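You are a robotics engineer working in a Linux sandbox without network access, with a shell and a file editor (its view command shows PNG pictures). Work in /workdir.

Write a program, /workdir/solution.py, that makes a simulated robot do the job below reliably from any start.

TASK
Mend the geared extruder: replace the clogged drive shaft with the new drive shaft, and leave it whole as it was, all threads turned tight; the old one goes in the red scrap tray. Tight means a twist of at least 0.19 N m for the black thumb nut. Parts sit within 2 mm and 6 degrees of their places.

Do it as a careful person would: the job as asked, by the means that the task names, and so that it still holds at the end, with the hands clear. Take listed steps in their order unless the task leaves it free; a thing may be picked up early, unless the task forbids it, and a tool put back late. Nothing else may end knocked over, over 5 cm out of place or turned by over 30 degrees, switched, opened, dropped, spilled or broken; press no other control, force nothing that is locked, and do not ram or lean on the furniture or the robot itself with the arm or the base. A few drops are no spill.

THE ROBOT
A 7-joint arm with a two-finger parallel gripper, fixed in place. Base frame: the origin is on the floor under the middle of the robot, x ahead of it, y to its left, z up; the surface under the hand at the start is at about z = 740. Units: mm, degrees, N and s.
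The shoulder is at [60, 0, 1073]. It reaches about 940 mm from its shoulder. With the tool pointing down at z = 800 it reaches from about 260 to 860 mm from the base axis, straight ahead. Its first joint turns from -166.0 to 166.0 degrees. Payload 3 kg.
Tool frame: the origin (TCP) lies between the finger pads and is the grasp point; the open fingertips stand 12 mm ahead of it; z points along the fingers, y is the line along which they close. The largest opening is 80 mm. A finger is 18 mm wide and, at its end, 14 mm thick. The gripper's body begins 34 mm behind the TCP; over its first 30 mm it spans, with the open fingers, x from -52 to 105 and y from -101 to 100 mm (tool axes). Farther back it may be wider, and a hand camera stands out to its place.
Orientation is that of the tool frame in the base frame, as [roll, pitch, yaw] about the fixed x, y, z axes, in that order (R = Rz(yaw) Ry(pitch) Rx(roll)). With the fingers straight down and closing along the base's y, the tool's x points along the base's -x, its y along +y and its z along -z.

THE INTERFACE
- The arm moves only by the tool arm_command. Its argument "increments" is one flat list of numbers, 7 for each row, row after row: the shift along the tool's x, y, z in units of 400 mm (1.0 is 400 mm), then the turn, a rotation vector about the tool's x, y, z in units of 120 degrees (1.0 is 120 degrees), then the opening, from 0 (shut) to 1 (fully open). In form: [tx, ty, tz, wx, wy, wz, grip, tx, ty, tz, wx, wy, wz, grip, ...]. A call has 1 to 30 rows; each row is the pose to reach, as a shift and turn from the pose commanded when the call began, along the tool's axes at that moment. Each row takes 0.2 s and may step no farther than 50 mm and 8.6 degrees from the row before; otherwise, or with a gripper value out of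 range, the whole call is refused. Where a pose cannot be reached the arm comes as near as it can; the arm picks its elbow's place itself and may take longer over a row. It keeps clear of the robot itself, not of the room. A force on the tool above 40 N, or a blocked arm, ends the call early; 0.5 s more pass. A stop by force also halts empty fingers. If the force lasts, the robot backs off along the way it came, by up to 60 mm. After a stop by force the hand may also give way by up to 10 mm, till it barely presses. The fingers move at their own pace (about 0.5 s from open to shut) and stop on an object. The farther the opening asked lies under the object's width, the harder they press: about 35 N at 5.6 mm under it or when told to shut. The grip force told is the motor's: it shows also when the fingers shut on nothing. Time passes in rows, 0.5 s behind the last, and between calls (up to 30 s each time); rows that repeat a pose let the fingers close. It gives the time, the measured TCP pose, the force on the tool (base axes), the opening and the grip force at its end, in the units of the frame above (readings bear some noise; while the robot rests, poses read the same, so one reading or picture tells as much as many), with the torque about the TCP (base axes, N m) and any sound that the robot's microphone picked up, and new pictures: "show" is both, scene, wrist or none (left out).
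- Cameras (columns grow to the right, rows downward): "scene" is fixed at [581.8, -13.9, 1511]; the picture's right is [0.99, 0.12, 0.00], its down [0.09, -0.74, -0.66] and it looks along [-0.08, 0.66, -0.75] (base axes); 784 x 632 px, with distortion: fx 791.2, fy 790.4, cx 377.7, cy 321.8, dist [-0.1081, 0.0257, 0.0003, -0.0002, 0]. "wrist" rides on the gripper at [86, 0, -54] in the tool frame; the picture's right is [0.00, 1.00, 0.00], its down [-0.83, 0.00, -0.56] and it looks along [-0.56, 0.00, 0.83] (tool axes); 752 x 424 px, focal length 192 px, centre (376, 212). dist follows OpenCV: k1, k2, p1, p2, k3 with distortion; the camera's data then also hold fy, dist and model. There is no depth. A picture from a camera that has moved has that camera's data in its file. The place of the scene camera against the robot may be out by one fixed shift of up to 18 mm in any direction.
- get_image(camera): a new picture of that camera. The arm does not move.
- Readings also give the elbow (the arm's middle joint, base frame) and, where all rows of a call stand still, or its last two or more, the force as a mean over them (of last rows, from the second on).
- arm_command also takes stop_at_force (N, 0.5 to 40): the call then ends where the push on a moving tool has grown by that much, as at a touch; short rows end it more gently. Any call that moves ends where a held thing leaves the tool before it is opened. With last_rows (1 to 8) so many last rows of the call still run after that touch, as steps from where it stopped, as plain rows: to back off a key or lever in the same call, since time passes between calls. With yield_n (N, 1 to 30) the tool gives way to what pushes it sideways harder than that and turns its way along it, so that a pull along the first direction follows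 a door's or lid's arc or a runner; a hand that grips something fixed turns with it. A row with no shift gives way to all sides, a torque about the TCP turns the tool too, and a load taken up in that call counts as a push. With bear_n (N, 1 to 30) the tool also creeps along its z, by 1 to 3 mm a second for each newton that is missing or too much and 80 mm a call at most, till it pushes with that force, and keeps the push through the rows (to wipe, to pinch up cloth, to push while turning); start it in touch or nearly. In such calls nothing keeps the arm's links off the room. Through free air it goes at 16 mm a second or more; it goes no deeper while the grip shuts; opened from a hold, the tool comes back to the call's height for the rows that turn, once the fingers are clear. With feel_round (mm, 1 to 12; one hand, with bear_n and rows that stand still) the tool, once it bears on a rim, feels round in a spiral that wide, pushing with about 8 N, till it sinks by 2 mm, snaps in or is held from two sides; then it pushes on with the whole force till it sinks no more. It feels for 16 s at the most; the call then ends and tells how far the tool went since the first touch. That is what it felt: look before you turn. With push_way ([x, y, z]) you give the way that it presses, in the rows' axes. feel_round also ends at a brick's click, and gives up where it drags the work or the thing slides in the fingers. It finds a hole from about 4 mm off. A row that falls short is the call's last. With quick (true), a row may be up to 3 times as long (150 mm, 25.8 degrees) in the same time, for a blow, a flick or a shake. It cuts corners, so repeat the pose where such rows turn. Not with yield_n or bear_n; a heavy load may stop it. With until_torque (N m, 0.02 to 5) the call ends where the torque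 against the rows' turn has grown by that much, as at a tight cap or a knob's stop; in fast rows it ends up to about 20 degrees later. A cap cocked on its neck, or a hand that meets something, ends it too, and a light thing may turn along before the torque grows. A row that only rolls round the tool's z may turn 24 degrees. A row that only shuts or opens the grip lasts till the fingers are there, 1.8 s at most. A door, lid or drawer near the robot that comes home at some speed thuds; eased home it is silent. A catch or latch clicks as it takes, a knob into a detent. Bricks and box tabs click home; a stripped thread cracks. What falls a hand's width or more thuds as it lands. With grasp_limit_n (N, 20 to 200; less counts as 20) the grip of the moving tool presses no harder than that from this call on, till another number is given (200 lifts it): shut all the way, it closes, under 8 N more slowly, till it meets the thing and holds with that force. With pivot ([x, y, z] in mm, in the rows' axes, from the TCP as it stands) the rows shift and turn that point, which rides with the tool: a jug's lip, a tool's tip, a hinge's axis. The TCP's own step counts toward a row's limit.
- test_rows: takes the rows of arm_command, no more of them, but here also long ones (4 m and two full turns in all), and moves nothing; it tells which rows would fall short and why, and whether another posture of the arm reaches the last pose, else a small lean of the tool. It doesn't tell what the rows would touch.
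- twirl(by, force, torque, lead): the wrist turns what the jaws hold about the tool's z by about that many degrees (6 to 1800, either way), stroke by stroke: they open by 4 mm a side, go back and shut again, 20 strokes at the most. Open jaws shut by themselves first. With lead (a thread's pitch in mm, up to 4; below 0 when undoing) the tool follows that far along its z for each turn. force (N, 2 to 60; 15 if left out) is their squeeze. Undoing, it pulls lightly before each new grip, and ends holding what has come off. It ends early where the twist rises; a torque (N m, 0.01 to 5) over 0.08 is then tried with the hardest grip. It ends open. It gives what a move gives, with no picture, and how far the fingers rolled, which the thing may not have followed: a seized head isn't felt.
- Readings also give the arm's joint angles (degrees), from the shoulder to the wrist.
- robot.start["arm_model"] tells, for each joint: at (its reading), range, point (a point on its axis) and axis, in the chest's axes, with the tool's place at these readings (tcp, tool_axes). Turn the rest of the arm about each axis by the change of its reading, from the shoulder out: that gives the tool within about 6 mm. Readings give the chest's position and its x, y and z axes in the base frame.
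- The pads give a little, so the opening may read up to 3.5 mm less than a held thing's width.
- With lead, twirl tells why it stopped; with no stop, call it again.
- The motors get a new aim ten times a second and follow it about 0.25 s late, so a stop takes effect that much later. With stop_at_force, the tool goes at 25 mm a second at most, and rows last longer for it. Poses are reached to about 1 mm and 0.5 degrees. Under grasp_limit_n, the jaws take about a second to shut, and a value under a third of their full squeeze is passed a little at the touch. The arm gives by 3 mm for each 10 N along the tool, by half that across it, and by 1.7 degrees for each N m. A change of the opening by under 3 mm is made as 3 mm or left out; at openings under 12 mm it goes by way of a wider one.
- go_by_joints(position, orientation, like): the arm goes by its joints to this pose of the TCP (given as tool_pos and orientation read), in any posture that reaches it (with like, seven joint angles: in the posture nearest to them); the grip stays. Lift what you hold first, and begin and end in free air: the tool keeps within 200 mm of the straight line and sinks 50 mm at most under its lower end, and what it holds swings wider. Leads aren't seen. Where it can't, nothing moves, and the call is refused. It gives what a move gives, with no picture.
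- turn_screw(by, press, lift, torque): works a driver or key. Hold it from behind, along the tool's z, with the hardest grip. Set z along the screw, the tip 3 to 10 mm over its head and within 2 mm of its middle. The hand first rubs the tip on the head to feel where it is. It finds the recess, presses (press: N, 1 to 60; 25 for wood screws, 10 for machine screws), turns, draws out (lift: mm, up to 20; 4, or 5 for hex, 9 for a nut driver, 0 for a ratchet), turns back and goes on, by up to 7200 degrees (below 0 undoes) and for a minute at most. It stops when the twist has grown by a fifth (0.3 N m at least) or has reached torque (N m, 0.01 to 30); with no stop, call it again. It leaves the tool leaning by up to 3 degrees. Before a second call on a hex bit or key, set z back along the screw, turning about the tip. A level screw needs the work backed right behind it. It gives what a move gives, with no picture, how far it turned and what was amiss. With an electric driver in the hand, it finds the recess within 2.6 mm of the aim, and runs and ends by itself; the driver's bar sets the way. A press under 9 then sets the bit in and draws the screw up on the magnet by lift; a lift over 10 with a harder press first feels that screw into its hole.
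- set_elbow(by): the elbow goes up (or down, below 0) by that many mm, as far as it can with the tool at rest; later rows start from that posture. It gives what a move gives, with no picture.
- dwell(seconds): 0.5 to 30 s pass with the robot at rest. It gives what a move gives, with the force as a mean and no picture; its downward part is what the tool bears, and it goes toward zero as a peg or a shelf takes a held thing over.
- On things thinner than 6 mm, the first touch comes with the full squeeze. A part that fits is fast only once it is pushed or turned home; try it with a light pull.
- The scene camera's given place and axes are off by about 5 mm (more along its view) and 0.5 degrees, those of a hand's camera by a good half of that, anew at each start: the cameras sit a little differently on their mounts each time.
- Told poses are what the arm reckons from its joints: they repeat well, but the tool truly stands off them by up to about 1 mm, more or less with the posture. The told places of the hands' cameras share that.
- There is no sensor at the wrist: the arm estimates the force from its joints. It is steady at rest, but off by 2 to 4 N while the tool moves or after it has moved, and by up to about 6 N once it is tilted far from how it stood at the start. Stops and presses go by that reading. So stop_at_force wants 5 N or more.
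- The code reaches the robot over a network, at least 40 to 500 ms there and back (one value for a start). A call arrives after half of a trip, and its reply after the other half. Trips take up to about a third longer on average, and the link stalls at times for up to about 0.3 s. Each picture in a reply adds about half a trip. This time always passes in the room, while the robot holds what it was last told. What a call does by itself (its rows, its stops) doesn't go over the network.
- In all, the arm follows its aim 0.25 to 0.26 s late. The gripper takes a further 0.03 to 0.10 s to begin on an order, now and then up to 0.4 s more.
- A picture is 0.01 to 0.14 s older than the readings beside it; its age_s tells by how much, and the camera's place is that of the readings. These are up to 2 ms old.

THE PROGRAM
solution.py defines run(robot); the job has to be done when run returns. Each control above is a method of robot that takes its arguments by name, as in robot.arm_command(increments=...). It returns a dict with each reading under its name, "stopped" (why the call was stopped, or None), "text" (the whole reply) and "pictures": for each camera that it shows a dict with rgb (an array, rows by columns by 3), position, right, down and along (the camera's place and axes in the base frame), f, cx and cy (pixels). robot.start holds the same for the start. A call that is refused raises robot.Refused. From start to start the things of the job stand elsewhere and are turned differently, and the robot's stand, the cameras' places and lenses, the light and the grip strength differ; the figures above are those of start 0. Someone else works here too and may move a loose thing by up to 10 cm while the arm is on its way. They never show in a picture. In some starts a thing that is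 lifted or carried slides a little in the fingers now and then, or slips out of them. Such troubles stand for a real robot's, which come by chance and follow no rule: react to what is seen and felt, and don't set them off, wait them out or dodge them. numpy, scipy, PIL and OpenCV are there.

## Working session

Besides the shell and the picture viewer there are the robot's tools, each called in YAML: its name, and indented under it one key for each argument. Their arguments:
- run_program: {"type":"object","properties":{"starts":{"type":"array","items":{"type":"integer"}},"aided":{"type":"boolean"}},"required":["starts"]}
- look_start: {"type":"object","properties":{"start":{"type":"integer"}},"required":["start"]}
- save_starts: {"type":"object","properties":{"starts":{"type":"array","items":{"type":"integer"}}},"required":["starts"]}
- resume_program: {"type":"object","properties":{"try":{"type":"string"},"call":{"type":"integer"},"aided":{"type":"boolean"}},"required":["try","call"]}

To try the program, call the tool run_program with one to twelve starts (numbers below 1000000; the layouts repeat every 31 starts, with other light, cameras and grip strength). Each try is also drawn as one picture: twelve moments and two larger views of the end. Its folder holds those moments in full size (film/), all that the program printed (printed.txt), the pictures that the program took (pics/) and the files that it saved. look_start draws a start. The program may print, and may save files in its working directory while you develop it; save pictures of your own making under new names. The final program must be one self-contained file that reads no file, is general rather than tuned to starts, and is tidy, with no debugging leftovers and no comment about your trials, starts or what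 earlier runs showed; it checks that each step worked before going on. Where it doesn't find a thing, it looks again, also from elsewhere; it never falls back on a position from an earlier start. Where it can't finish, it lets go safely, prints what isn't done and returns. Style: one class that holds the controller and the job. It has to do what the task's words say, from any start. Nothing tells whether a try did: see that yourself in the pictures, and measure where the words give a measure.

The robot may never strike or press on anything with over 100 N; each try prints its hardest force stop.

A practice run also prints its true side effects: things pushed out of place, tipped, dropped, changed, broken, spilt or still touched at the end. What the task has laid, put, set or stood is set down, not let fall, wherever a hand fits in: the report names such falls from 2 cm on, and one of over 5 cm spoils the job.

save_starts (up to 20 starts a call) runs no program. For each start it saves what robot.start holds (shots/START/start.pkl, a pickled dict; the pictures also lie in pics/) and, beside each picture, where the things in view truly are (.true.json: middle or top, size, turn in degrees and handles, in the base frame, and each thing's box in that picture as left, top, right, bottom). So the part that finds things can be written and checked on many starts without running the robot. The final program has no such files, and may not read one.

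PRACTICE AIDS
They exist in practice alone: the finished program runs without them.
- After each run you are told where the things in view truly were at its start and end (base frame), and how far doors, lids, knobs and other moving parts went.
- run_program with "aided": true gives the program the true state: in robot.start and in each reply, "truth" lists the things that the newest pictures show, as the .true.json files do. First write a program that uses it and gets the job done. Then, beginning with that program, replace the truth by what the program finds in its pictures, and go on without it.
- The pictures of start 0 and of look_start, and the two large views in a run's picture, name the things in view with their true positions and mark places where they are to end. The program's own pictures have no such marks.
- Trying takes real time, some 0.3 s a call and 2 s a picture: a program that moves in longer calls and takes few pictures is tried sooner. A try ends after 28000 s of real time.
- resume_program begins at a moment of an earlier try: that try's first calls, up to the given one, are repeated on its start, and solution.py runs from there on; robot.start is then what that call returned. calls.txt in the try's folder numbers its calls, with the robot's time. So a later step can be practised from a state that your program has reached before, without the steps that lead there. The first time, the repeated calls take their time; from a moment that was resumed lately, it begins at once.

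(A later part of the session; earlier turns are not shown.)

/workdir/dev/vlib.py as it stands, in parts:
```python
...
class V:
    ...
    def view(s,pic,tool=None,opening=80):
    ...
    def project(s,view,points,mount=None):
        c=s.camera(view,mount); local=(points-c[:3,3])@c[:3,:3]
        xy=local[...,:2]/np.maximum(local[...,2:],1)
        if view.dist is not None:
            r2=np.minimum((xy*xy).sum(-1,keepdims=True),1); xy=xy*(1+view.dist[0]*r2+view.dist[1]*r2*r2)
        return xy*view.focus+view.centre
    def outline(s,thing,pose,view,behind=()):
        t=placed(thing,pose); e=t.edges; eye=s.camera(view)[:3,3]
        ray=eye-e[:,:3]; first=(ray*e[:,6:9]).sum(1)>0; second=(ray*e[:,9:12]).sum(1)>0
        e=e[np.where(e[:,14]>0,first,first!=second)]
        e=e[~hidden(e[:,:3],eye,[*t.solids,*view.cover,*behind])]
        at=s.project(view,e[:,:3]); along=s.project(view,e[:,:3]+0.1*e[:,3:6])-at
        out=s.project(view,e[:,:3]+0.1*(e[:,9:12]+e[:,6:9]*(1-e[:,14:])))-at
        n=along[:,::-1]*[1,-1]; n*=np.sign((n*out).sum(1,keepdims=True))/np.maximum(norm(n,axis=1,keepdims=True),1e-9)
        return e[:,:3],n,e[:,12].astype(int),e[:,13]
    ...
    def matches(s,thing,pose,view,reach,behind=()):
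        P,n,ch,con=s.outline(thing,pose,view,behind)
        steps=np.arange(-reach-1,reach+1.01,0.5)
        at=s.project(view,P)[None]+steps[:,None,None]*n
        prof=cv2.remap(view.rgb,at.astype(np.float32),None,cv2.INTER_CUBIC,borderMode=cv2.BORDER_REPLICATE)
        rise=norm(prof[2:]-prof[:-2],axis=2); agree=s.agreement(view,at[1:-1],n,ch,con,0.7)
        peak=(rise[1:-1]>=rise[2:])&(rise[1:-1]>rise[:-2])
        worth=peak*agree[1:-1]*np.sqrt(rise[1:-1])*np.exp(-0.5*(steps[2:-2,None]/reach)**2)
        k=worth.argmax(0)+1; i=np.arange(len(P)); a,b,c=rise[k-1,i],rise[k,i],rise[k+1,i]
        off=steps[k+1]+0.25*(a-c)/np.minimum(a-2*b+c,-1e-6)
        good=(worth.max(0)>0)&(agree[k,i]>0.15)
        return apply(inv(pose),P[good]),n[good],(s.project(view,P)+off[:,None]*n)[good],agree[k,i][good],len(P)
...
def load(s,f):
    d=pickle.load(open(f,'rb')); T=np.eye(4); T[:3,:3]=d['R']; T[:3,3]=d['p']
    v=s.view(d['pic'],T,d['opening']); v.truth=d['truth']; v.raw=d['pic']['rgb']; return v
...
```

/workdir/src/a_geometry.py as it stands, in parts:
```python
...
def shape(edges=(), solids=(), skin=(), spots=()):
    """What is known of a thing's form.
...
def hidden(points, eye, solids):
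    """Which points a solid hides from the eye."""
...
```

```bash
cd /workdir; cat dev/m1.py; cat dev/m2.py; cat tab.py; python3 tab.py | head -50; ls runs
```

```text
from vlib import *
G=dict(hr=5.6,hR=18.9,disc=11.7,hub=11,hubz=25,sx=61.5,ro=4.9,ri=3.2,nz=15,cw=16,cl=76,cr=10,px=86,py0=-42,py1=75,pz=6)
def model(g):
    gear=join(prism(circle(29),0,g['disc']),prism(circle(g['hub']),g['disc'],g['hubz']),marking(circle(g['hub']),g['hubz'],LIGHT,0),*[marking(circle(g['hr'],*c,corners=14),g['disc'],LIGHT,-1) for c in circle(g['hR'],corners=6,start=30)])
    nut=join(prism(circle(13),0,g['nz']),marking(circle(g['ro'],corners=16),g['nz'],YELLOW,1),marking(circle(g['ri'],corners=12),g['nz'],YELLOW,-1))
    cover=prism(box(-g['cl'],g['cl'],-g['cw'],g['cw'],g['cr']),0,10,GREEN,1)
    plate=prism(box(-g['px'],g['px'],g['py0'],g['py1']),0,g['pz'],LIGHT,-1,spacing=10)
    frame=join(prism(box(-76,76,-34,16),6,25),prism(box(50,76,-25,16),6,46),prism(box(-76,-50,-25,16),6,46),prism(box(-21,21,19,61),6,55))
    return join(placed(gear,shift(z=56)),*[placed(nut,shift(x=k*g['sx'],z=56)) for k in(-1,1)],placed(cover,shift(z=46)),plate,frame)
if __name__=='__main__':
  ims=[]
  for st in (0,1,13,16,23):
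    s=V(); s.mount=np.zeros(6); d=f'/workdir/runs/017_start{st}'; fr=pickle.load(open(d+'/frame.pkl','rb'))
    vs=[load(s,f'{d}/{n}.pkl') for n in('o1','c0','c1','c2','c3')]
    T=shift(fr['C'][0],fr['C'][1],740)@turn(z=fr['yaw']); M=model(G)
    T=s.fit(M,T,vs[:1],(5,5,3,0,0,3),(5,3))
    T=s.fit(M,T,vs,(5,5,0,0,0,3),(8,5,3,2,1.5),(3,3,3,.5,.5,.5))
    print(st,T[:3,3].round(2),bearing(T[:2,0]).round(2),s.mount.round(2),s.rms.round(2),s.score.round(2))
    if st in(1,16): ims+=[draw(s,[(M,T)],v,2.6) for v in vs[1:3]]
  sheet(ims)
from vlib import *
import m1
G={'hr': 5.85, 'hR': 19.3, 'disc': 11.6, 'hub': 11, 'hubz': 25.1, 'sx': 61.5, 'ro': 4.95, 'ri': 3.2, 'nz': 15, 'cw': 16, 'cl': 76, 'cr': 9, 'px': 84.5, 'py0': -44.2, 'py1': 69.7, 'pz': 7, 'cz': 46.5, 'nz0': 56}
def pieces(g):
    holes=join(*[marking(circle(g['hr'],*c,corners=14),56+g['disc'],LIGHT,-1) for c in circle(g['hR'],corners=6,start=30)])
    hub=marking(circle(g['hub']),56+g['hubz'],LIGHT,0)
    ro=join(*[marking(circle(g['ro'],k*g['sx'],corners=16),56+g['nz'],YELLOW,1) for k in(-1,1)])
    ri=join(*[marking(circle(g['ri'],k*g['sx'],corners=12),56+g['nz'],YELLOW,-1) for k in(-1,1)])
    cover=prism(box(-g['cl'],g['cl'],-g['cw'],g['cw'],g['cr']),g['cz'],g['nz0'],GREEN,1)
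    plate=prism(box(-g['px'],g['px'],g['py0'],g['py1']),0,g['pz'],LIGHT,-1,spacing=10)
    return dict(holes=holes,hub=hub,ro=ro,ri=ri,cover=cover,plate=plate)
USE=dict(hr='holes',hR='holes',disc='holes',hub='hub',hubz='hub',ro='ro',nz='ro',cw='cover',cl='cover',cr='cover',cz='cover',nz0='cover',px='plate',py0='plate',py1='plate',pz='plate')
def strength(s,thing,T,v,occ):
    P,n,ch,con=s.outline(thing,T,v,occ)
    if not len(P): return 0
    at=s.project(v,P)[None]+np.array([-.5,.5])[:,None,None]*n
    from scipy.ndimage import map_coordinates as mc
    pr=np.stack([mc(v.rgb[...,c],[at[...,1],at[...,0]],order=1,mode='nearest') for c in range(3)],-1)
    return (norm(pr[1]-pr[0],axis=1)*s.agreement(v,at.mean(0),n,ch,con,0.7)).mean()
if __name__=='__main__':
  D=[]
  for st in (0,1,13,16,23):
    s=V(); s.mount=np.zeros(6); d=f'/workdir/runs/017_start{st}'; fr=pickle.load(open(d+'/frame.pkl','rb'))
    vs=[load(s,f'{d}/{n}.pkl') for n in('o1','c0','c1','c2','c3')]
    D.append([s,vs,shift(fr['C'][0],fr['C'][1],740)@turn(z=fr['yaw'])])
  for it in range(6):
    M=m1.model(G); M=join(shape(solids=M.solids),*[shape(p.edges) for p in pieces(G).values()])
    for d in D:
        s,vs,T=d; d[2]=T=s.fit(M,T,vs,(5,5,0,0,0,3),(8,5,3,2,1.5) if it==0 else (3,2,1.5),(3,3,3,.5,.5,.5))
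        if it==5: print(T[:3,3].round(2),bearing(T[:2,0]).round(2),s.mount.round(2),s.rms.round(2),s.score.round(2))
    for k,pc in USE.items():
        w=3 if pc=='plate' or k=='cr' else 0.8
        xs=G[k]+np.linspace(-w,w,13); f=[]
        for x in xs:
            th=shape(pieces({**G,k:x})[pc].edges)
            f.append(sum(strength(s,th,T,v,[b for i,b in enumerate(placed(M,T).solids) if (pc,i) not in(('cover',4),('plate',5)) and not(pc in('holes','hub') and i==0) and not (pc=='hub' and i==1) and not (pc in('ro','ri') and i in(2,3))]) for s,vs,T in D for v in vs[1:]))
        f=np.array(f); wt=np.maximum(f-(f.max()-.12*np.ptp(f)),0); G[k]=round(float((xs*wt).sum()/wt.sum()),2)
    print(G)
  pickle.dump([(s.mount,T) for s,vs,T in D],open('/tmp/cal.pkl','wb'))
  # teeth
  s,vs,T=D[3]
  a=np.radians(np.arange(0,360,.25))
  for v in vs[1:4]:
    for r in (28,29,30,31,32,33):
      P=apply(T,np.c_[r*np.cos(a),r*np.sin(a),a*0+56+G['disc']]); uv=s.project(v,P)
      pr=cv2.remap(v.rgb,uv[None].astype('f4'),None,cv2.INTER_CUBIC)[0].mean(1); F=np.fft.rfft(pr); k=25+np.abs(F[25:60]).argmax()
      print(r,k,round(abs(F[k])/len(a),1),round(-np.degrees(np.angle(F[k]))/k,2),end=' | ')
    print()
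import json,pickle,numpy as np
for s in range(31):
    d=pickle.load(open(f'shots/{s}/start.pkl','rb'))
    T={}
    for c in('scene','wrist'):
        for t in json.load(open(f'shots/{s}/pics/000_{c}.true.json'))['things']:
            T.setdefault(t['name'],{})[tuple(t.get('centre',t.get('top')))]=t
    g=list(T['big white gear'].values())[0]; c=np.array(g['centre']); cov=list(T['green bearing cover'].values())[0]
    sg=list(T['small white gear'].values())[0]
    v=np.array(sg['centre'])-c
    a=np.radians(cov['yaw']); ex=np.array([np.cos(a),np.sin(a)]); ey=np.array([-ex[1],ex[0]])
    if ey@v[:2]<0: ex,ey=-ex,-ey
    def L(n):
        if n not in T: return None
        t=list(T[n].values())[0]; p=np.array(t.get('centre',t.get('top')))-c
        return (round(p[:2]@ex),round(p[:2]@ey),t['yaw'])
    print(s,'tcp',d['tool_pos'],d['orientation'][2],'gear',c,'r',round(np.hypot(c[0]-60,c[1])),'yaw',cov['yaw'],g['yaw'],'ex',round(np.degrees(np.arctan2(ex[1],ex[0]))),'new',L('new drive shaft'),'hold',L('orange shaft holder'),'tray',L('red scrap tray'),'cam',d['pictures']['scene']['position'], d['pictures']['scene']['f'],d['pictures']['wrist']['f'], [k for k in T if k not in('idler bearing','new drive shaft','green bearing cover','small white gear','big white gear','black thumb nut','clogged drive shaft','red scrap tray','orange shaft holder')])
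0 tcp [334.3, 449.0, 1107.5] -180.0 gear [559. 559. 808.] r 749 yaw -45.0 -45.0 ex -45 new (-166, -101, -26.0) hold (-170, 14, -45.0) tray (205, 14, -45.0) cam [ 581.8  -13.9 1511. ] 791.2 191.5 []
1 tcp [293.8, -354.8, 1054.3] -180.0 gear [ 488. -629.  808.] r 761 yaw -135.0 -135.0 ex -135 new (118, -73, -140.0) hold None tray (205, 16, -135.0) cam [ 646.9 -129.3 1564.9] 751.0 191.5 []
2 tcp [450.3, 243.3, 1076.7] -180.0 gear [559. 559. 808.] r 749 yaw -45.0 -45.0 ex -45 new (122, 59, 162.0) hold None tray (205, 14, -45.0) cam [  -8.3  886.2 1449.9] 701.3 191.5 []
3 tcp [440.0, 204.0, 1081.6] -179.9 gear [559. 559. 808.] r 749 yaw -45.0 -45.0 ex -45 new (93, -100, 88.0) hold None tray (205, 14, -45.0) cam [ 631.6 -150.4 1393.5] 791.2 191.5 []
4 tcp [290.1, 403.2, 1107.6] 180.0 gear [594. 523. 808.] r 747 yaw -45.0 -45.0 ex -45 new (-105, -105, 12.0) hold None tray (154, 20, 153.0) cam [  40.8  847.4 1412.6] 735.5 191.5 []
5 tcp [318.5, 399.5, 1065.4] 179.9 gear [ 50. 690. 808.] r 690 yaw 0.0 0.0 ex 0 new (124, 49, 55.0) hold None tray (205, 15, 0.0) cam [-447.5  390.  1371.3] 739.7 191.5 ['brown pizza box right front ear', 'brown pizza box inner wall', 'brown pizza box wall top', 'brown pizza box front wall', 'brown pizza box right side']
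6 tcp [-138.7, 462.8, 1046.7] 180.0 gear [100. 740. 808.] r 741 yaw 0.0 0.0 ex 0 new (-150, -47, -102.0) hold (-170, 15, 0.0) tray (12, -106, -75.0) cam [ 600.   410.9 1463.4] 736.8 191.5 ['narrow terminal block', 'wide terminal block', 'blue fuse', 'white plug holder', 'red fuse']
7 tcp [241.3, 411.1, 1046.2] 180.0 gear [150. 740. 808.] r 745 yaw 0.0 0.0 ex 0 new (33, -148, 177.0) hold None tray (205, 15, 0.0) cam [-392.1  579.2 1400.1] 771.7 191.5 []
8 tcp [105.8, 471.5, 1040.4] -180.0 gear [100. 690. 808.] r 691 yaw 0.0 0.0 ex 0 new (77, 92, -68.0) hold (-170, 15, 0.0) tray (205, 15, 0.0) cam [ 678.6  380.1 1391.9] 780.0 191.5 []
9 tcp [-8.8, 491.2, 1106.7] -180.0 gear [100. 690. 808.] r 691 yaw 0.0 0.0 ex 0 new (-218, 74, -94.0) hold (-170, 15, 0.0) tray (205, 15, 0.0) cam [ 581.6  382.2 1516.3] 791.2 191.5 []
10 tcp [404.9, 267.5, 1026.6] -180.0 gear [523. 594. 808.] r 753 yaw -45.0 -45.0 ex -45 new (-121, -108, -103.0) hold None tray (205, 16, -45.0) cam [ -47.4  706.  1382.8] 753.3 191.5 ['brown pizza box right front ear', 'brown pizza box inner wall']
11 tcp [-204.9, 356.0, 1086.7] -179.9 gear [  0. 690. 808.] r 693 yaw 0.0 0.0 ex 0 new (26, -167, 92.0) hold None tray (205, 15, 0.0) cam [ 495.6  202.3 1408.3] 763.6 191.5 []
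12 tcp [395.5, 111.7, 1084.8] 179.7 gear [523. 453. 808.] r 648 yaw -45.0 -45.0 ex -45 new (-115, 142, -129.0) hold None tray (-10, 126, -145.0) cam [ -99.5  635.9 1461.7] 676.5 191.5 []
13 tcp [131.2, 353.4, 1066.3] 180.0 gear [ 50. 640. 808.] r 640 yaw 0.0 0.0 ex 0 new (6, 163, 23.0) hold None tray (205, 15, 0.0) cam [-432.8  153.4 1341.7] 750.7 191.5 []
14 tcp [164.6, 359.9, 1106.4] 180.0 gear [100. 690. 808.] r 691 yaw 0.0 0.0 ex 0 new (-57, -108, 32.0) hold None tray (205, 15, 0.0) cam [-428.8  293.  1363.3] 696.3 191.5 []
15 tcp [340.7, 345.4, 1103.2] -179.9 gear [453. 523. 808.] r 654 yaw -45.0 -45.0 ex -45 new (-229, -54, -39.0) hold None tray (204, 15, -45.0) cam [-527.9  539.4 1517.6] 791.2 191.5 []
16 tcp [-2.9, 456.6, 1094.1] 180.0 gear [100. 690. 808.] r 691 yaw 0.0 0.0 ex 0 new (-230, -53, 130.0) hold (-170, 15, 0.0) tray (205, 15, 0.0) cam [-734.2  122.8 1487.3] 791.2 191.5 []
17 tcp [82.2, 487.7, 1086.3] 180.0 gear [453. 523. 808.] r 654 yaw -45.0 -45.0 ex -45 new (151, -120, 32.0) hold None tray (204, 15, -45.0) cam [ 706.8  -84.3 1398. ] 751.2 191.5 ['narrow terminal block']
18 tcp [393.6, -182.8, 1046.6] -179.9 gear [590. 100. 808.] r 539 yaw -90.0 -90.0 ex -90 new (-186, -94, 70.0) hold None tray (60, 121, 5.0) cam [ -51.4  626.  1691.8] 791.2 191.5 ['brown pizza box right front ear', 'brown pizza box inner wall', 'brown pizza box wall top', 'brown pizza box front wall', 'brown pizza box right side', 'brown pizza box left front ear', 'brown pizza box']
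19 tcp [271.2, 482.7, 1109.9] 180.0 gear [  0. 690. 808.] r 693 yaw 0.0 0.0 ex 0 new (-130, -101, 9.0) hold None tray (205, 15, 0.0) cam [-540.9  377.5 1383.6] 780.9 191.5 ['brown pizza box right front ear', 'brown pizza box inner wall', 'brown pizza box wall top', 'brown pizza box front wall']
20 tcp [191.7, 327.7, 1062.2] 180.0 gear [ 50. 690. 808.] r 690 yaw 0.0 0.0 ex 0 new (-44, -132, 6.0) hold None tray (205, 15, 0.0) cam [ 597.1  353.5 1500. ] 791.2 191.5 []
21 tcp [32.4, 504.9, 1076.8] 180.0 gear [  0. 740. 808.] r 742 yaw 0.0 0.0 ex 0 new (-43, -133, 71.0) hold None tray (205, 15, 0.0) cam [-761.8  538.9 1717.4] 791.2 191.5 []
22 tcp [388.6, 132.4, 1111.5] 180.0 gear [559. 559. 808.] r 749 yaw -45.0 -45.0 ex -45 new (-112, -98, -89.0) hold None tray (205, 14, -45.0) cam [ -94.7  937.8 1401. ] 683.6 191.5 []
23 tcp [379.7, -7.1, 1109.7] 180.0 gear [559. 559. 808.] r 749 yaw -45.0 -45.0 ex -45 new (55, 89, 133.0) hold None tray (205, 14, -45.0) cam [ 712.9 -311.3 1360.7] 740.1 191.5 []
24 tcp [349.5, 336.4, 1103.8] -180.0 gear [ 50. 640. 808.] r 640 yaw 0.0 0.0 ex 0 new (129, -133, -100.0) hold None tray (205, 15, 0.0) cam [-449.7  329.3 1530.4] 751.2 191.5 ['brown pizza box right front ear', 'brown pizza box inner wall', 'brown pizza box wall top', 'brown pizza box front wall']
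25 tcp [-51.9, -551.6, 1034.1] 179.9 gear [ 488. -629.  808.] r 761 yaw -135.0 -135.0 ex -135 new (45, -120, 1.0) hold None tray (206, 15, -135.0) cam [-151.7 -847.1 1605. ] 791.2 191.5 ['brown pizza box right front ear', 'brown pizza box right side']
26 tcp [-14.4, 392.6, 1077.3] -180.0 gear [  0. 740. 808.] r 742 yaw 0.0 0.0 ex 0 new (121, -66, -22.0) hold None tray (205, 15, 0.0) cam [-366.   275.7 1456. ] 791.2 191.5 []
27 tcp [443.3, 195.4, 1083.2] -180.0 gear [594. 382. 808.] r 657 yaw -45.0 -45.0 ex -45 new (-110, -132, -34.0) hold None tray (206, 15, -45.0) cam [ 547.1 -322.6 1348.8] 791.2 191.5 []
28 tcp [-169.6, 454.4, 1115.1] 180.0 gear [ 50. 740. 808.] r 740 yaw 0.0 0.0 ex 0 new (98, -137, -67.0) hold None tray (205, 15, 0.0) cam [ 578.6  461.8 1498.7] 750.3 191.5 []
29 tcp [407.1, 235.8, 1108.5] 180.0 gear [594. 382. 808.] r 657 yaw -45.0 -45.0 ex -45 new (-101, 100, 145.0) hold None tray (206, 15, -45.0) cam [ 895.8 -149.6 1433.5] 778.9 191.5 []
30 tcp [71.1, 445.6, 1095.5] -180.0 gear [488. 488. 808.] r 649 yaw -45.0 -45.0 ex -45 new (21, 103, 3.0) hold None tray (-16, -103, 61.0) cam [ 605.6 -134.3 1415.9] 685.4 191.5 []
002_start1
004_start0
005_start0
006_start0
007_start0
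008_start0
009_start0
010_start0
011_start0
012_start0
013_start0
014_start0
015_start0
016_start0
016_start11
016_start14
016_start19
016_start20
016_start27
016_start3
016_start7
017_start0
017_start1
017_start11
017_start13
017_start16
017_start23
018_start11
019_start11
019_start26
020_start11
021_start11
022_start11
022_start42
023_start11
023_start42
024_start19
025_start11
025_start42
026_start42
```

View /workdir/start0/pics/000_scene.png

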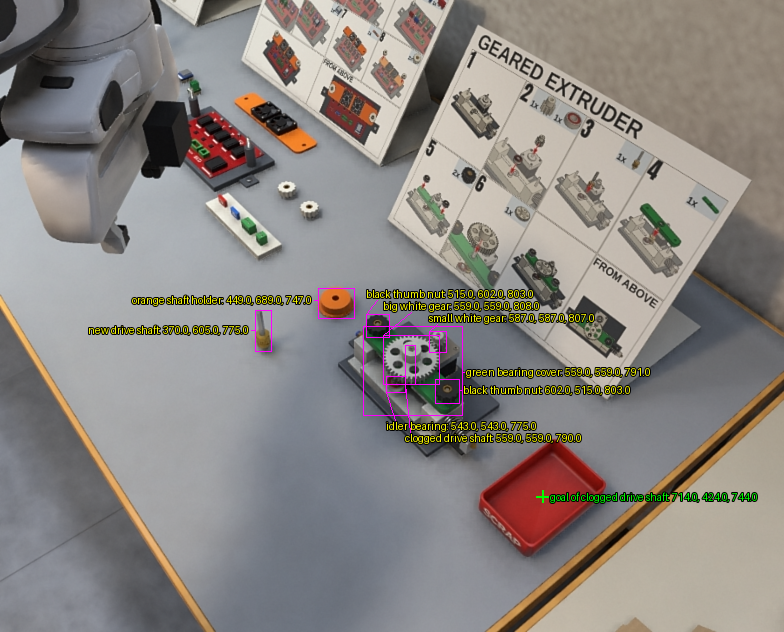

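```bash
cd /workdir; ls runs/004_start0 runs/005_start0 runs/006_start0 runs/007_start0 runs/008_start0 runs/009_start0 runs/010_start0 runs/011_start0 | tr '\n' ' '; cat dev/show.py; python3 - <<'E'
import pickle
d=pickle.load(open('/workdir/runs/008_start0/s3.pkl','rb')); print(d.keys(), d['p'], d['opening']); print(d['truth'][:3])
d=pickle.load(open('/workdir/shots/0/start.pkl','rb')); print(d.keys()); print(d['arm_model'])
E
```

```text
runs/004_start0: a0.pkl a1.pkl a2.pkl a3.pkl calls.txt film film.png n0.pkl n1.pkl n2.pkl n3.pkl n4.pkl pics printed.txt solution.py  runs/005_start0: calls.txt e0.pkl film film.png g0.pkl g1.pkl g2.pkl g3.pkl g4.pkl nut0_0.pkl nut0_1.pkl nut0_2.pkl pics printed.txt solution.py  runs/006_start0: calls.txt film film.png nut0_0.pkl nut0_1.pkl nut0_up.pkl pics printed.txt solution.py  runs/007_start0: c0.pkl c1.pkl c2.pkl calls.txt film film.png nut1_up.pkl nutdown.pkl nutdown1.pkl pics printed.txt solution.py  runs/008_start0: b0.pkl b1.pkl b2.pkl c3.pkl c4.pkl c5.pkl c6.pkl c7.pkl c8.pkl c9.pkl calls.txt film film.png pics printed.txt s0.pkl s1.pkl s2.pkl s3.pkl s4.pkl s5.pkl s6.pkl s7.pkl solution.py  runs/009_start0: calls.txt film film.png n0.pkl n1.pkl n2.pkl n3.pkl n4.pkl n5.pkl n6.pkl over.pkl pics printed.txt solution.py  runs/010_start0: calls.txt film film.png n0.pkl n1.pkl n2.pkl n3.pkl n4.pkl n5.pkl n6.pkl over.pkl pics printed.txt solution.py x.pkl  runs/011_start0: c0.pkl c1.pkl c2.pkl c3.pkl calls.txt film film.png o.pkl pics printed.txt solution.py x.pkl import pickle,sys,numpy as np
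from PIL import Image, ImageDraw
# usage: show.py out scale cols x0 y0 x1 y1 files...
out=sys.argv[1]; sc=float(sys.argv[2]); cols=int(sys.argv[3]); box=tuple(map(int,sys.argv[4:8])); ims=[]
for f in sys.argv[8:]:
    if f.endswith('.pkl'): im=Image.fromarray(pickle.load(open(f,'rb'))['pic']['rgb'])
    else: im=Image.open(f).convert('RGB')
    im=im.crop(box); im=im.resize((int(im.width*sc),int(im.height*sc)),Image.BICUBIC)
    ImageDraw.Draw(im).text((5,5),f.split('/',1)[-1],fill=(255,255,0)); ims.append(im)
w,h=ims[0].size
M=Image.new('RGB',(w*cols,h*((len(ims)+cols-1)//cols)))
for i,im in enumerate(ims): M.paste(im,((i%cols)*w,(i//cols)*h))
M.save(out)
dict_keys(['pic', 'p', 'R', 'truth', 'opening']) [557.7 558.1 817.5] 6.2
[{'name': 'idler bearing', 'centre': [543.0, 543.0, 775.0], 'size': [22.0, 22.0, 7.0], 'yaw': -45.0, 'tilt': 0, 'foot_top_z': [771.0, 778.0]}, {'name': 'new drive shaft', 'centre': [370.0, 605.0, 775.0], 'size': [18.0, 18.0, 69.0], 'yaw': -26.0, 'tilt': 0, 'foot_top_z': [740.0, 809.0]}, {'name': 'green bearing cover', 'centre': [443.0, 392.0, 745.0], 'size': [152.0, 32.0, 10.0], 'yaw': -45.0, 'tilt': 0, 'foot_top_z': [740.0, 750.0]}]
dict_keys(['stopped', 'text', 'time_s', 'tool_pos', 'orientation', 'contact_force', 'wrist_torque', 'opening', 'gripper_force', 'joint angles', 'elbow', 'chest position', 'chest axes', 'pictures', 'arm_model'])
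{'at': [58.4, -5.15, 0.18, 119.12, 0.01, 66.04, 58.56], 'range': [[-164.0, 164.0], [-99.0, 99.0], [-164.0, 164.0], [6.0, 174.0], [-164.0, 164.0], [-33.0, 179.0], [-209.0, 119.0]], 'point': [[60.0, 0.0, 0.0], [60.0, 0.0, 0.0], [45.1, -24.2, 314.7], [88.0, 46.0, 322.1], [288.4, 374.0, 241.5], [288.4, 374.0, 241.5], [334.2, 449.1, 134.5]], 'axis': [[0.0, 0.0, 1.0], [-0.8517, 0.524, 0.0], [-0.047, -0.0765, 0.996], [-0.8534, 0.5213, -0.0003], [0.4764, 0.7797, -0.4063], [-0.8534, 0.5213, -0.0001], [0.0, -0.0003, -1.0]], 'slides': [False, False, False, False, False, False, False], 'tcp': [334.2, 449.0, 34.5], 'tool_axes': [[-1.0, -0.0003, 0.0], [-0.0003, 1.0, -0.0003], [0.0, -0.0003, -1.0]]}
```

```bash
cd /workdir; python3 dev/show.py /tmp/a.png 1.7 4 266 90 486 350 runs/005_start0/g2.pkl runs/005_start0/e0.pkl runs/007_start0/nut1_up.pkl runs/007_start0/nutdown1.pkl runs/008_start0/c4.pkl runs/008_start0/s1.pkl runs/008_start0/s3.pkl runs/008_start0/s4.pkl runs/008_start0/b1.pkl runs/010_start0/n2.pkl runs/010_start0/n3.pkl runs/010_start0/n6.pkl
```

```text
(no output)
```

View /tmp/a.png

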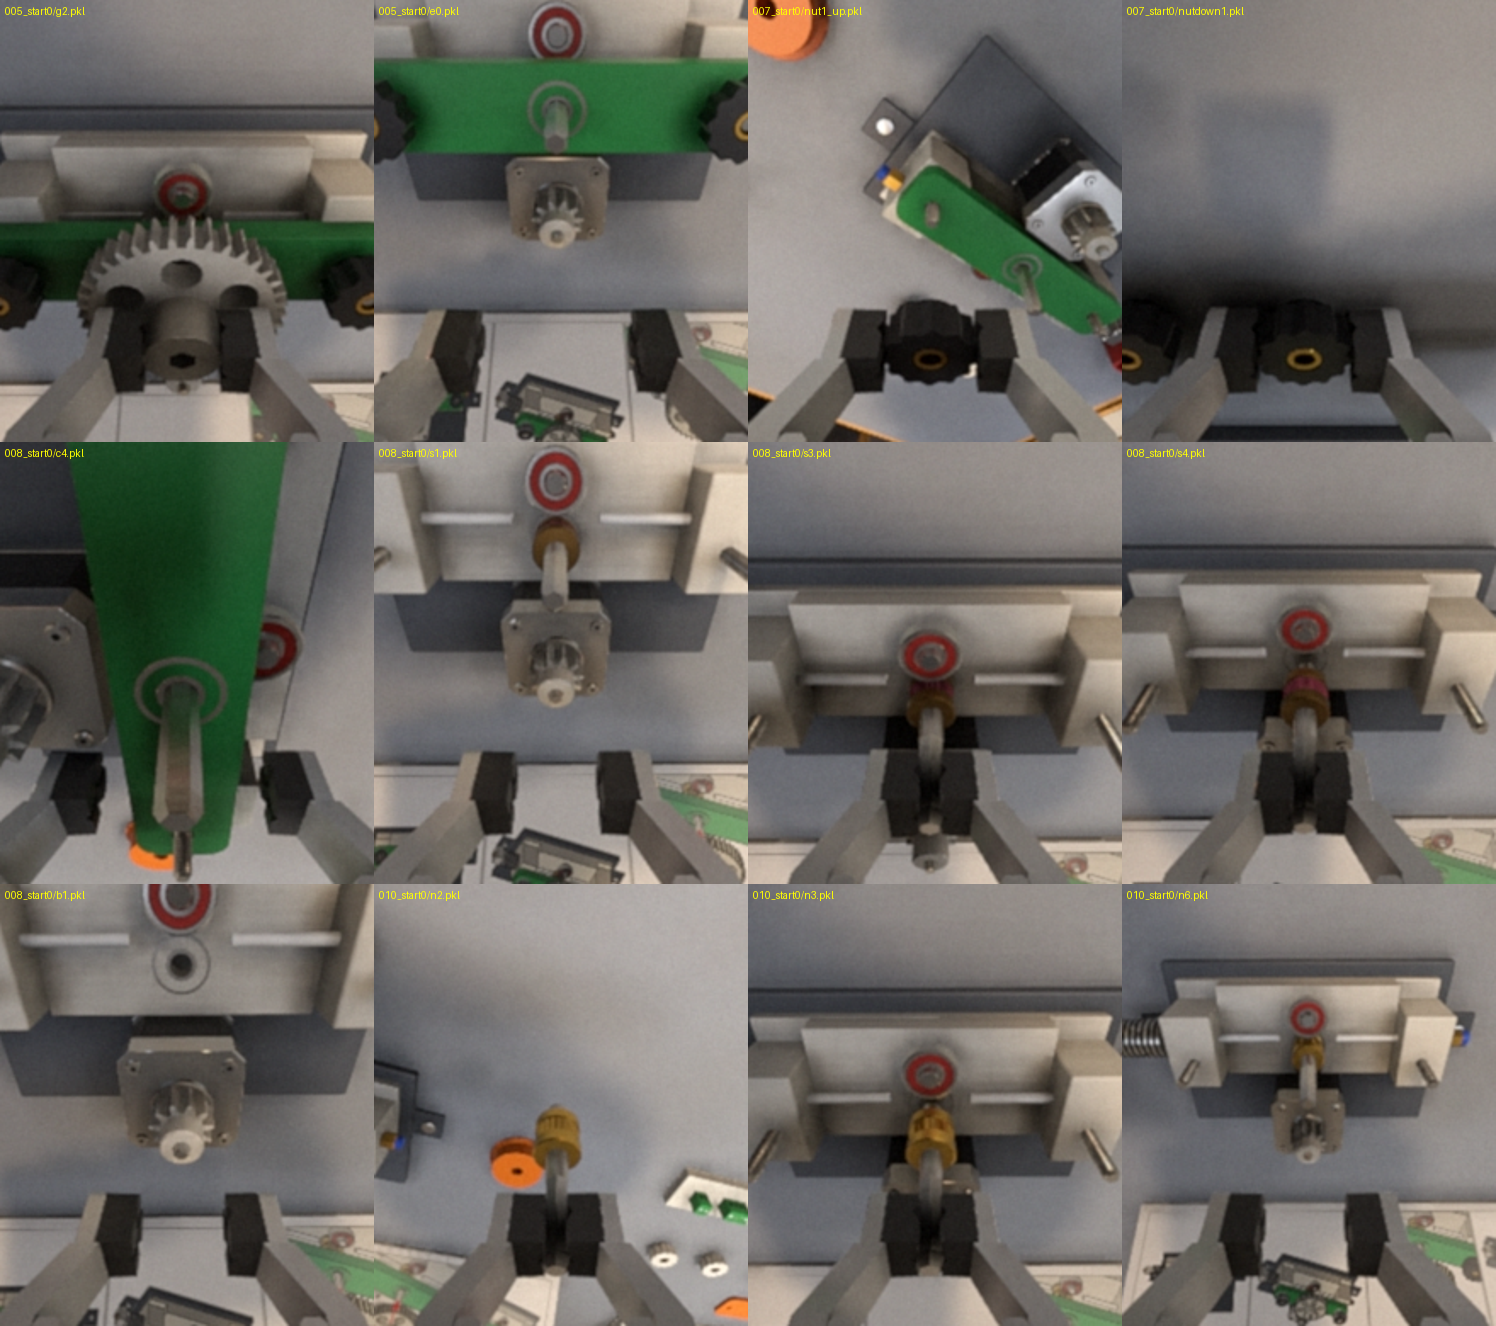

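```bash
cd /workdir/dev; python3 - <<'E'
s=open('vlib.py').read()
s=s.replace("""        steps=np.arange(-reach-1""","""        if not len(P): return P,n,n,con,0
        steps=np.arange(-reach-1""")
s=s.replace("""        e=e[~hidden(e[:,:3],eye,[*t.solids,*view.cover,*behind])]
""","""        e=e[~hidden(e[:,:3],eye,[*t.solids,*view.cover,*behind])]
        at=s.project(view,e[:,:3]); e=e[((at>2)&(at<np.array(view.rgb.shape[1::-1])-3)).all(1)]
""")
open('vlib.py','w').write(s)
E
time python3 m4.py
```

```text
[559.02 558.32 740.  ] -45.73 [-0.32  2.19  2.7   0.09 -0.46  0.67] 0.24 0.62
[559.   558.35 740.  ] -45.07 [-0.2   1.69  2.64  0.07 -0.2   0.09] 0.29 0.59
[ 487.93 -630.19  740.  ] -134.55 [-2.   -3.67 -0.03  0.    0.21 -0.47] 0.18 0.65
[ 487.9  -630.24  740.  ] -134.99 [-1.76 -3.32 -0.09 -0.07  0.03 -0.08] 0.2 0.63
[ 50.26 639.14 740.  ] 0.05 [-2.41 -3.    1.52  0.    0.07  0.05] 0.21 0.64
[ 50.26 639.15 740.  ] -0.02 [-2.21 -2.88  1.48 -0.06  0.01  0.1 ] 0.23 0.6
[ 99.66 689.68 740.  ] -0.26 [ 4.25 -1.16 -3.8   0.48 -0.02  0.38] 0.17 0.66
[ 99.65 689.7  740.  ] -0.01 [ 4.6  -1.12 -3.9   0.38 -0.01  0.14] 0.19 0.64
[559.68 558.85 740.  ] -44.79 [-2.04 -1.41 -0.31  0.19  0.07 -0.41] 0.17 0.64
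[559.73 558.8  740.  ] -45.12 [-1.85 -1.08 -0.38  0.14 -0.09 -0.13] 0.21 0.62
{'h0': 11.36, 'h1': 27.03, 'tip': 3.74, 'hob': 8.76, 'rod': 3.88, 'top': 67.29, 'tx': 39.67, 'ty': 58.88, 'tz': 27.1, 'tr': 6.99}
{'h0': 10.36, 'h1': 27.22, 'tip': 3.97, 'hob': 8.62, 'rod': 3.71, 'top': 67.16, 'tx': 38.78, 'ty': 58.39, 'tz': 27.24, 'tr': 5.59}
{'h0': 10.33, 'h1': 27.32, 'tip': 3.98, 'hob': 8.61, 'rod': 3.7, 'top': 67.5, 'tx': 38.17, 'ty': 58.25, 'tz': 27.2, 'tr': 4.45}
{'h0': 10.33, 'h1': 27.36, 'tip': 3.92, 'hob': 8.61, 'rod': 3.7, 'top': 67.22, 'tx': 38.05, 'ty': 58.11, 'tz': 27.17, 'tr': 3.92}
[ 1.22 -0.03  0.  ] 0.52 [ 2.02 -0.38  0.  ] 0.58
[ 0.45 -1.82  0.  ] 0.52 [ 0.24 -1.87  0.  ] 0.61
[-0.48 -0.68  0.  ] 0.51 [ 1.25 -0.    0.  ] 0.56
[-0.22 -0.1   0.  ] 0.6 [0.8  1.14 0.  ] 0.61
[1.06 0.18 0.  ] 0.51 [2.07 0.17 0.  ] 0.63Traceback (most recent call last):
  File "/workdir/dev/m4.py", line 37, in <module>
    sheet([draw(d[0],[(sh,d[2])],v,5,8) for d in (D[0],D[3]) for v in d[1][2:]])
           ~~~~^^^^^^^^^^^^^^^^^^^^^^^^
  File "/workdir/dev/vlib.py", line 85, in draw
    lo=np.maximum(A.min(0).astype(int)-pad,0); hi=np.minimum(A.max(0).astype(int)+pad,view.rgb.shape[1::-1])
                  ~~~~~^^^
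    return umr_minimum(a, axis, None, out, keepdims, initial, where)
ValueError: zero-size array to reduction operation minimum which has no identity

real	0m22.173s
user	0m22.034s
sys	0m1.007s
```

View /tmp/a.png

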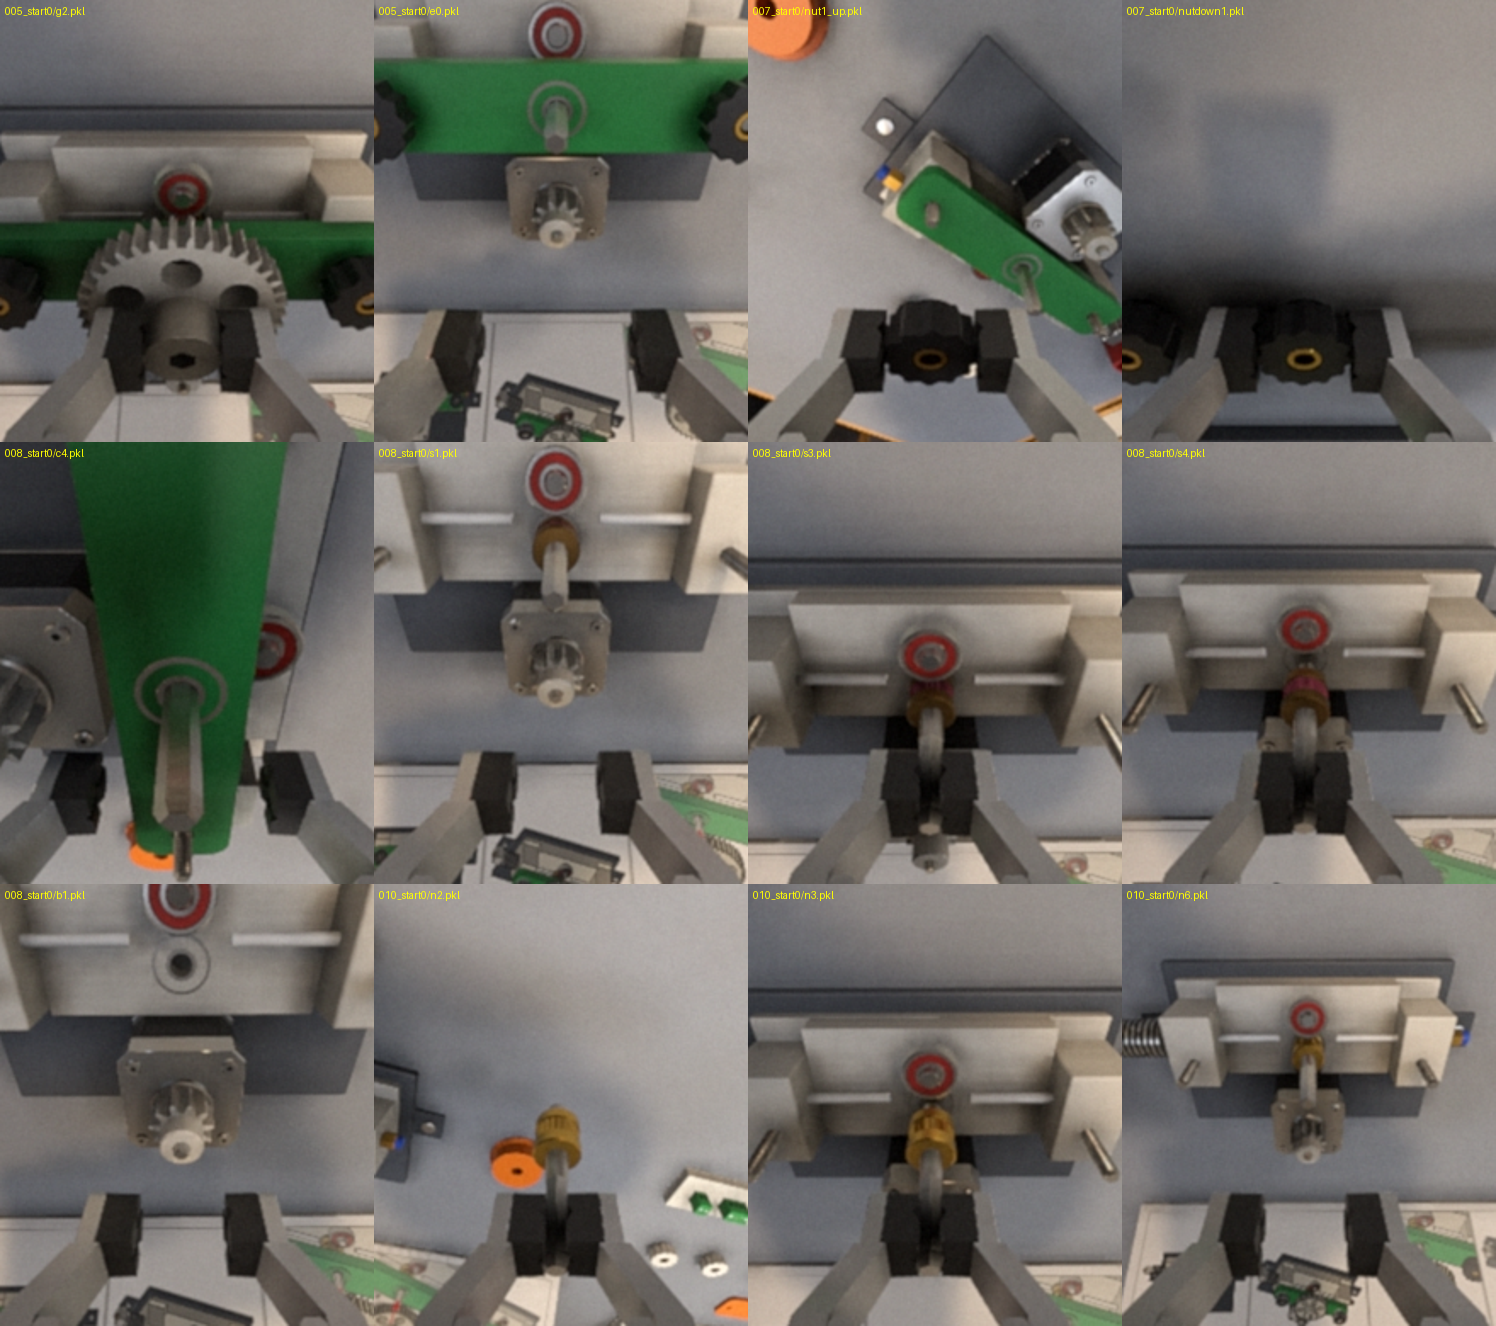

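```bash
cd /workdir
grep -l test_rows runs/*/solution.py | head; grep -h -i "test_rows\|would fall\|all rows\|reach" runs/*/printed.txt | cut -c1-330 | sort | uniq -c | sort -rn | head -12; grep -h "twirl" -A1 runs/00[67]*/printed.txt runs/01[2-5]*/printed.txt | cut -c1-420 | head -24
```

```text
      1 set_elbow{'by' [-91.7, 435.0, 1065.7] -130.2 [14.1, -79.1, 65.9, 129.0, 65.9, 101.0, 10.5] [-253.0, -1.1, 1166.0] None ['out of reach, approached as far as the arm can: row 1']
      1 set_elbow{'by' [-53.5, 541.7, 1017.7] -113.4 [-5.1, -79.6, 76.0, 115.5, 74.7, 97.8, -9.4] [-239.0, 107.0, 1149.9] None ['out of reach, approached as far as the arm can: row 1']
      1 set_elbow{'by' [-204.8, 356.4, 1086.9] 180.0 [74.2, -28.3, 47.4, 135.4, 22.3, 66.2, 108.5] [-25.8, -79.8, 1378.0] None ['out of reach, approached as far as the arm can: row 1']
      1 set_elbow [-205  356 1087] -54 [ 80 -26  43 136  19  65 -15] [ -10  -71 1384] None ['out of reach, approached as far as the arm can: row 1']
      1 set_elbow [ -14  392 1077] -79 [ 87 -27  12 144   6  62  -6] [  39  -70 1391] None ['out of reach, approached as far as the arm can: row 1']
      1 go [-91.4, 435.1, 1065.6] -130.0 [14.0, -79.0, 65.9, 129.0, 65.9, 101.0, 10.3] [-253.0, -1.1, 1166.0] None ["out of reach, approached as far as the arm can: row 7 (row 7: the arm would meet the robot's body; short by 8.0 mm and 3.0 degrees)", "joints allow a turn about the tool's z of: [110.0, 0.0]"]
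      1 go [-6.5, 520.6, 1017.3] -69.5 [-7.5, -86.0, 72.3, 120.7, 77.3, 103.0, -60.7] [-241.1, 119.0, 1119.9] None ["out of reach, approached as far as the arm can: row 7 (row 7: the arm would meet the robot's body; short by 16.0 mm and 7.0 degrees)", "joints allow a turn about the tool's z of: [20.0, 0.0]"]
      1 go [-53.5, 541.7, 1017.7] -113.4 [-5.1, -79.6, 76.0, 115.5, 74.7, 97.8, -9.4] [-239.0, 107.0, 1149.9] None ["out of reach, approached as far as the arm can: row 1 (row 1: the arm would meet the robot's body; short by 37.0 mm and 4.0 degrees)", "joints allow a turn about the tool's z of: [120.0, 0.0]"]
      1 go [-53.3, 542.0, 1017.6] -113.4 [-5.2, -79.6, 76.0, 115.3, 74.7, 97.9, -9.5] [-239.0, 107.9, 1149.8] None ["out of reach, approached as far as the arm can: row 4 (row 4: the arm would meet the robot's body; short by 25.0 mm and 3.0 degrees)", "joints allow a turn about the tool's z of: [120.0, 0.0]"]
      1 go [-110.0, 565.9, 1018.0] -113.4 [-7.1, -84.7, 74.5, 107.3, 80.2, 102.9, -2.8] [-240.1, 117.9, 1124.1] None ["out of reach, approached as far as the arm can: row 2 (row 2: the arm would meet the robot's body; short by 12.0 mm and 0.0 degrees)", "joints allow a turn about the tool's z of: [70.0, -30.0]"]
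      1      out of reach, approached as far as the arm can: row 1 (row 1: the arm is stretched; short by 31.0 mm and 0.0 degrees)
      1      out of reach, approached as far as the arm can: row 1 (row 1: the arm is stretched; short by 27.0 mm and 0.0 degrees)
[twirl{'by': -1800, 'force': 30, 'lead': -1.0}] t=162.8 p=[602.6, 514.9, 816.4] o=[-179.9, -0.5, 75.1] F=[0.6, -0.5, 0.3] T=[0.1, -0.09, 0.11] open=41.5 gf=0.0 q7=-193.8 stop=None
     mean force: [0.6, -0.5, 0.38] | fingers rolled: -900.0 | strokes: 6
--
[twirl{'by': -1800, 'force': 30, 'lead': -1.0}] t=193.0 p=[602.4, 515.3, 822.5] o=[-179.6, -0.2, 74.8] F=[1.2, -0.1, 0.5] T=[0.13, -0.04, -0.18] open=26.4 gf=27.3 q7=-193.7 stop=it has come off its thread and is still held
     fingers rolled: -360.0 | strokes: 3 | stopped: it has come off its thread and is still held
--
[twirl{'by': -1800, 'force': 30, 'lead': -1.0}] t=277.3 p=[514.7, 602.1, 812.6] o=[-179.9, -0.6, 84.4] F=[0.1, 0.7, 0.8] T=[0.02, -0.05, 0.01] open=41.5 gf=0.0 q7=-194.0 stop=None
     mean force: [0.15, 0.68, 0.79] | fingers rolled: -940.0 | strokes: 6
[twirl{'by': -1800, 'force': 30, 'lead': -1.0}] t=348.9 p=[514.7, 602.5, 815.2] o=[-179.5, -0.4, 84.1] F=[1.1, -0.4, 0.3] T=[0.12, -0.17, 0.0] open=41.5 gf=0.1 q7=-194.1 stop=None
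     mean force: [1.04, -0.47, 0.27] | fingers rolled: -900.0 | strokes: 6
[twirl{'by': -1800, 'force': 30, 'lead': -1.0}] t=392.2 p=[515.2, 602.5, 822.1] o=[-179.6, -0.6, 84.1] F=[1.4, -0.3, 0.5] T=[0.08, 0.08, -0.15] open=26.4 gf=26.8 q7=-194.1 stop=it has come off its thread and is still held
     fingers rolled: -540.0 | strokes: 4 | stopped: it has come off its thread and is still held
--
[twirl{'by': 1800, 'force': 30, 'lead': 1.0, 'torque': 0.3}] t=661.7 p=[602.1, 515.1, 822.9] o=[179.2, -0.9, 114.2] F=[-0.5, -0.2, 0.3] T=[0.13, -0.3, 0.06] open=40.6 gf=0.2 q7=104.1 stop=None
     fingers rolled: 1010.0 | strokes: 7
--
[twirl{'by': 1800, 'force': 30, 'lead': 1.0, 'torque': 0.3}] t=721.6 p=[602.3, 514.8, 820.2] o=[178.7, -0.3, 113.6] F=[0.6, 0.2, 1.6] T=[0.08, -0.08, 0.11] open=39.4 gf=0.0 q7=105.2 stop=None
     fingers rolled: 900.0 | strokes: 6
--
[twirl{'by': 1800, 'force': 30, 'lead': 1.0, 'torque': 0.3}] t=764.5 p=[602.1, 515.0, 819.1] o=[-178.8, 1.2, -91.4] F=[-0.2, 0.7, 0.8] T=[-0.06, -0.15, -0.05] open=39.4 gf=0.0 q7=-36.0 stop=the twist at the wrist rose to the torque asked for
     fingers rolled: 365.0 | strokes: 5 | stopped: the twist at the wrist rose to the torque asked for
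--
[twirl{'by': 1800, 'force': 30, 'lead': 1.0, 'torque': 0.3}] t=784.0 p=[514.9, 601.7, 821.4] o=[-180.0, -0.2, -134.8] F=[-0.5, 0.4, 1.3] T=[0.03, -0.19, 0.13] open=0.0 gf=27.6 q7=13.2 stop=the jaws are shut, and hold nothing
     fingers rolled: 0.0 | strokes: 0 | stopped: the jaws are shut, and hold nothing
```

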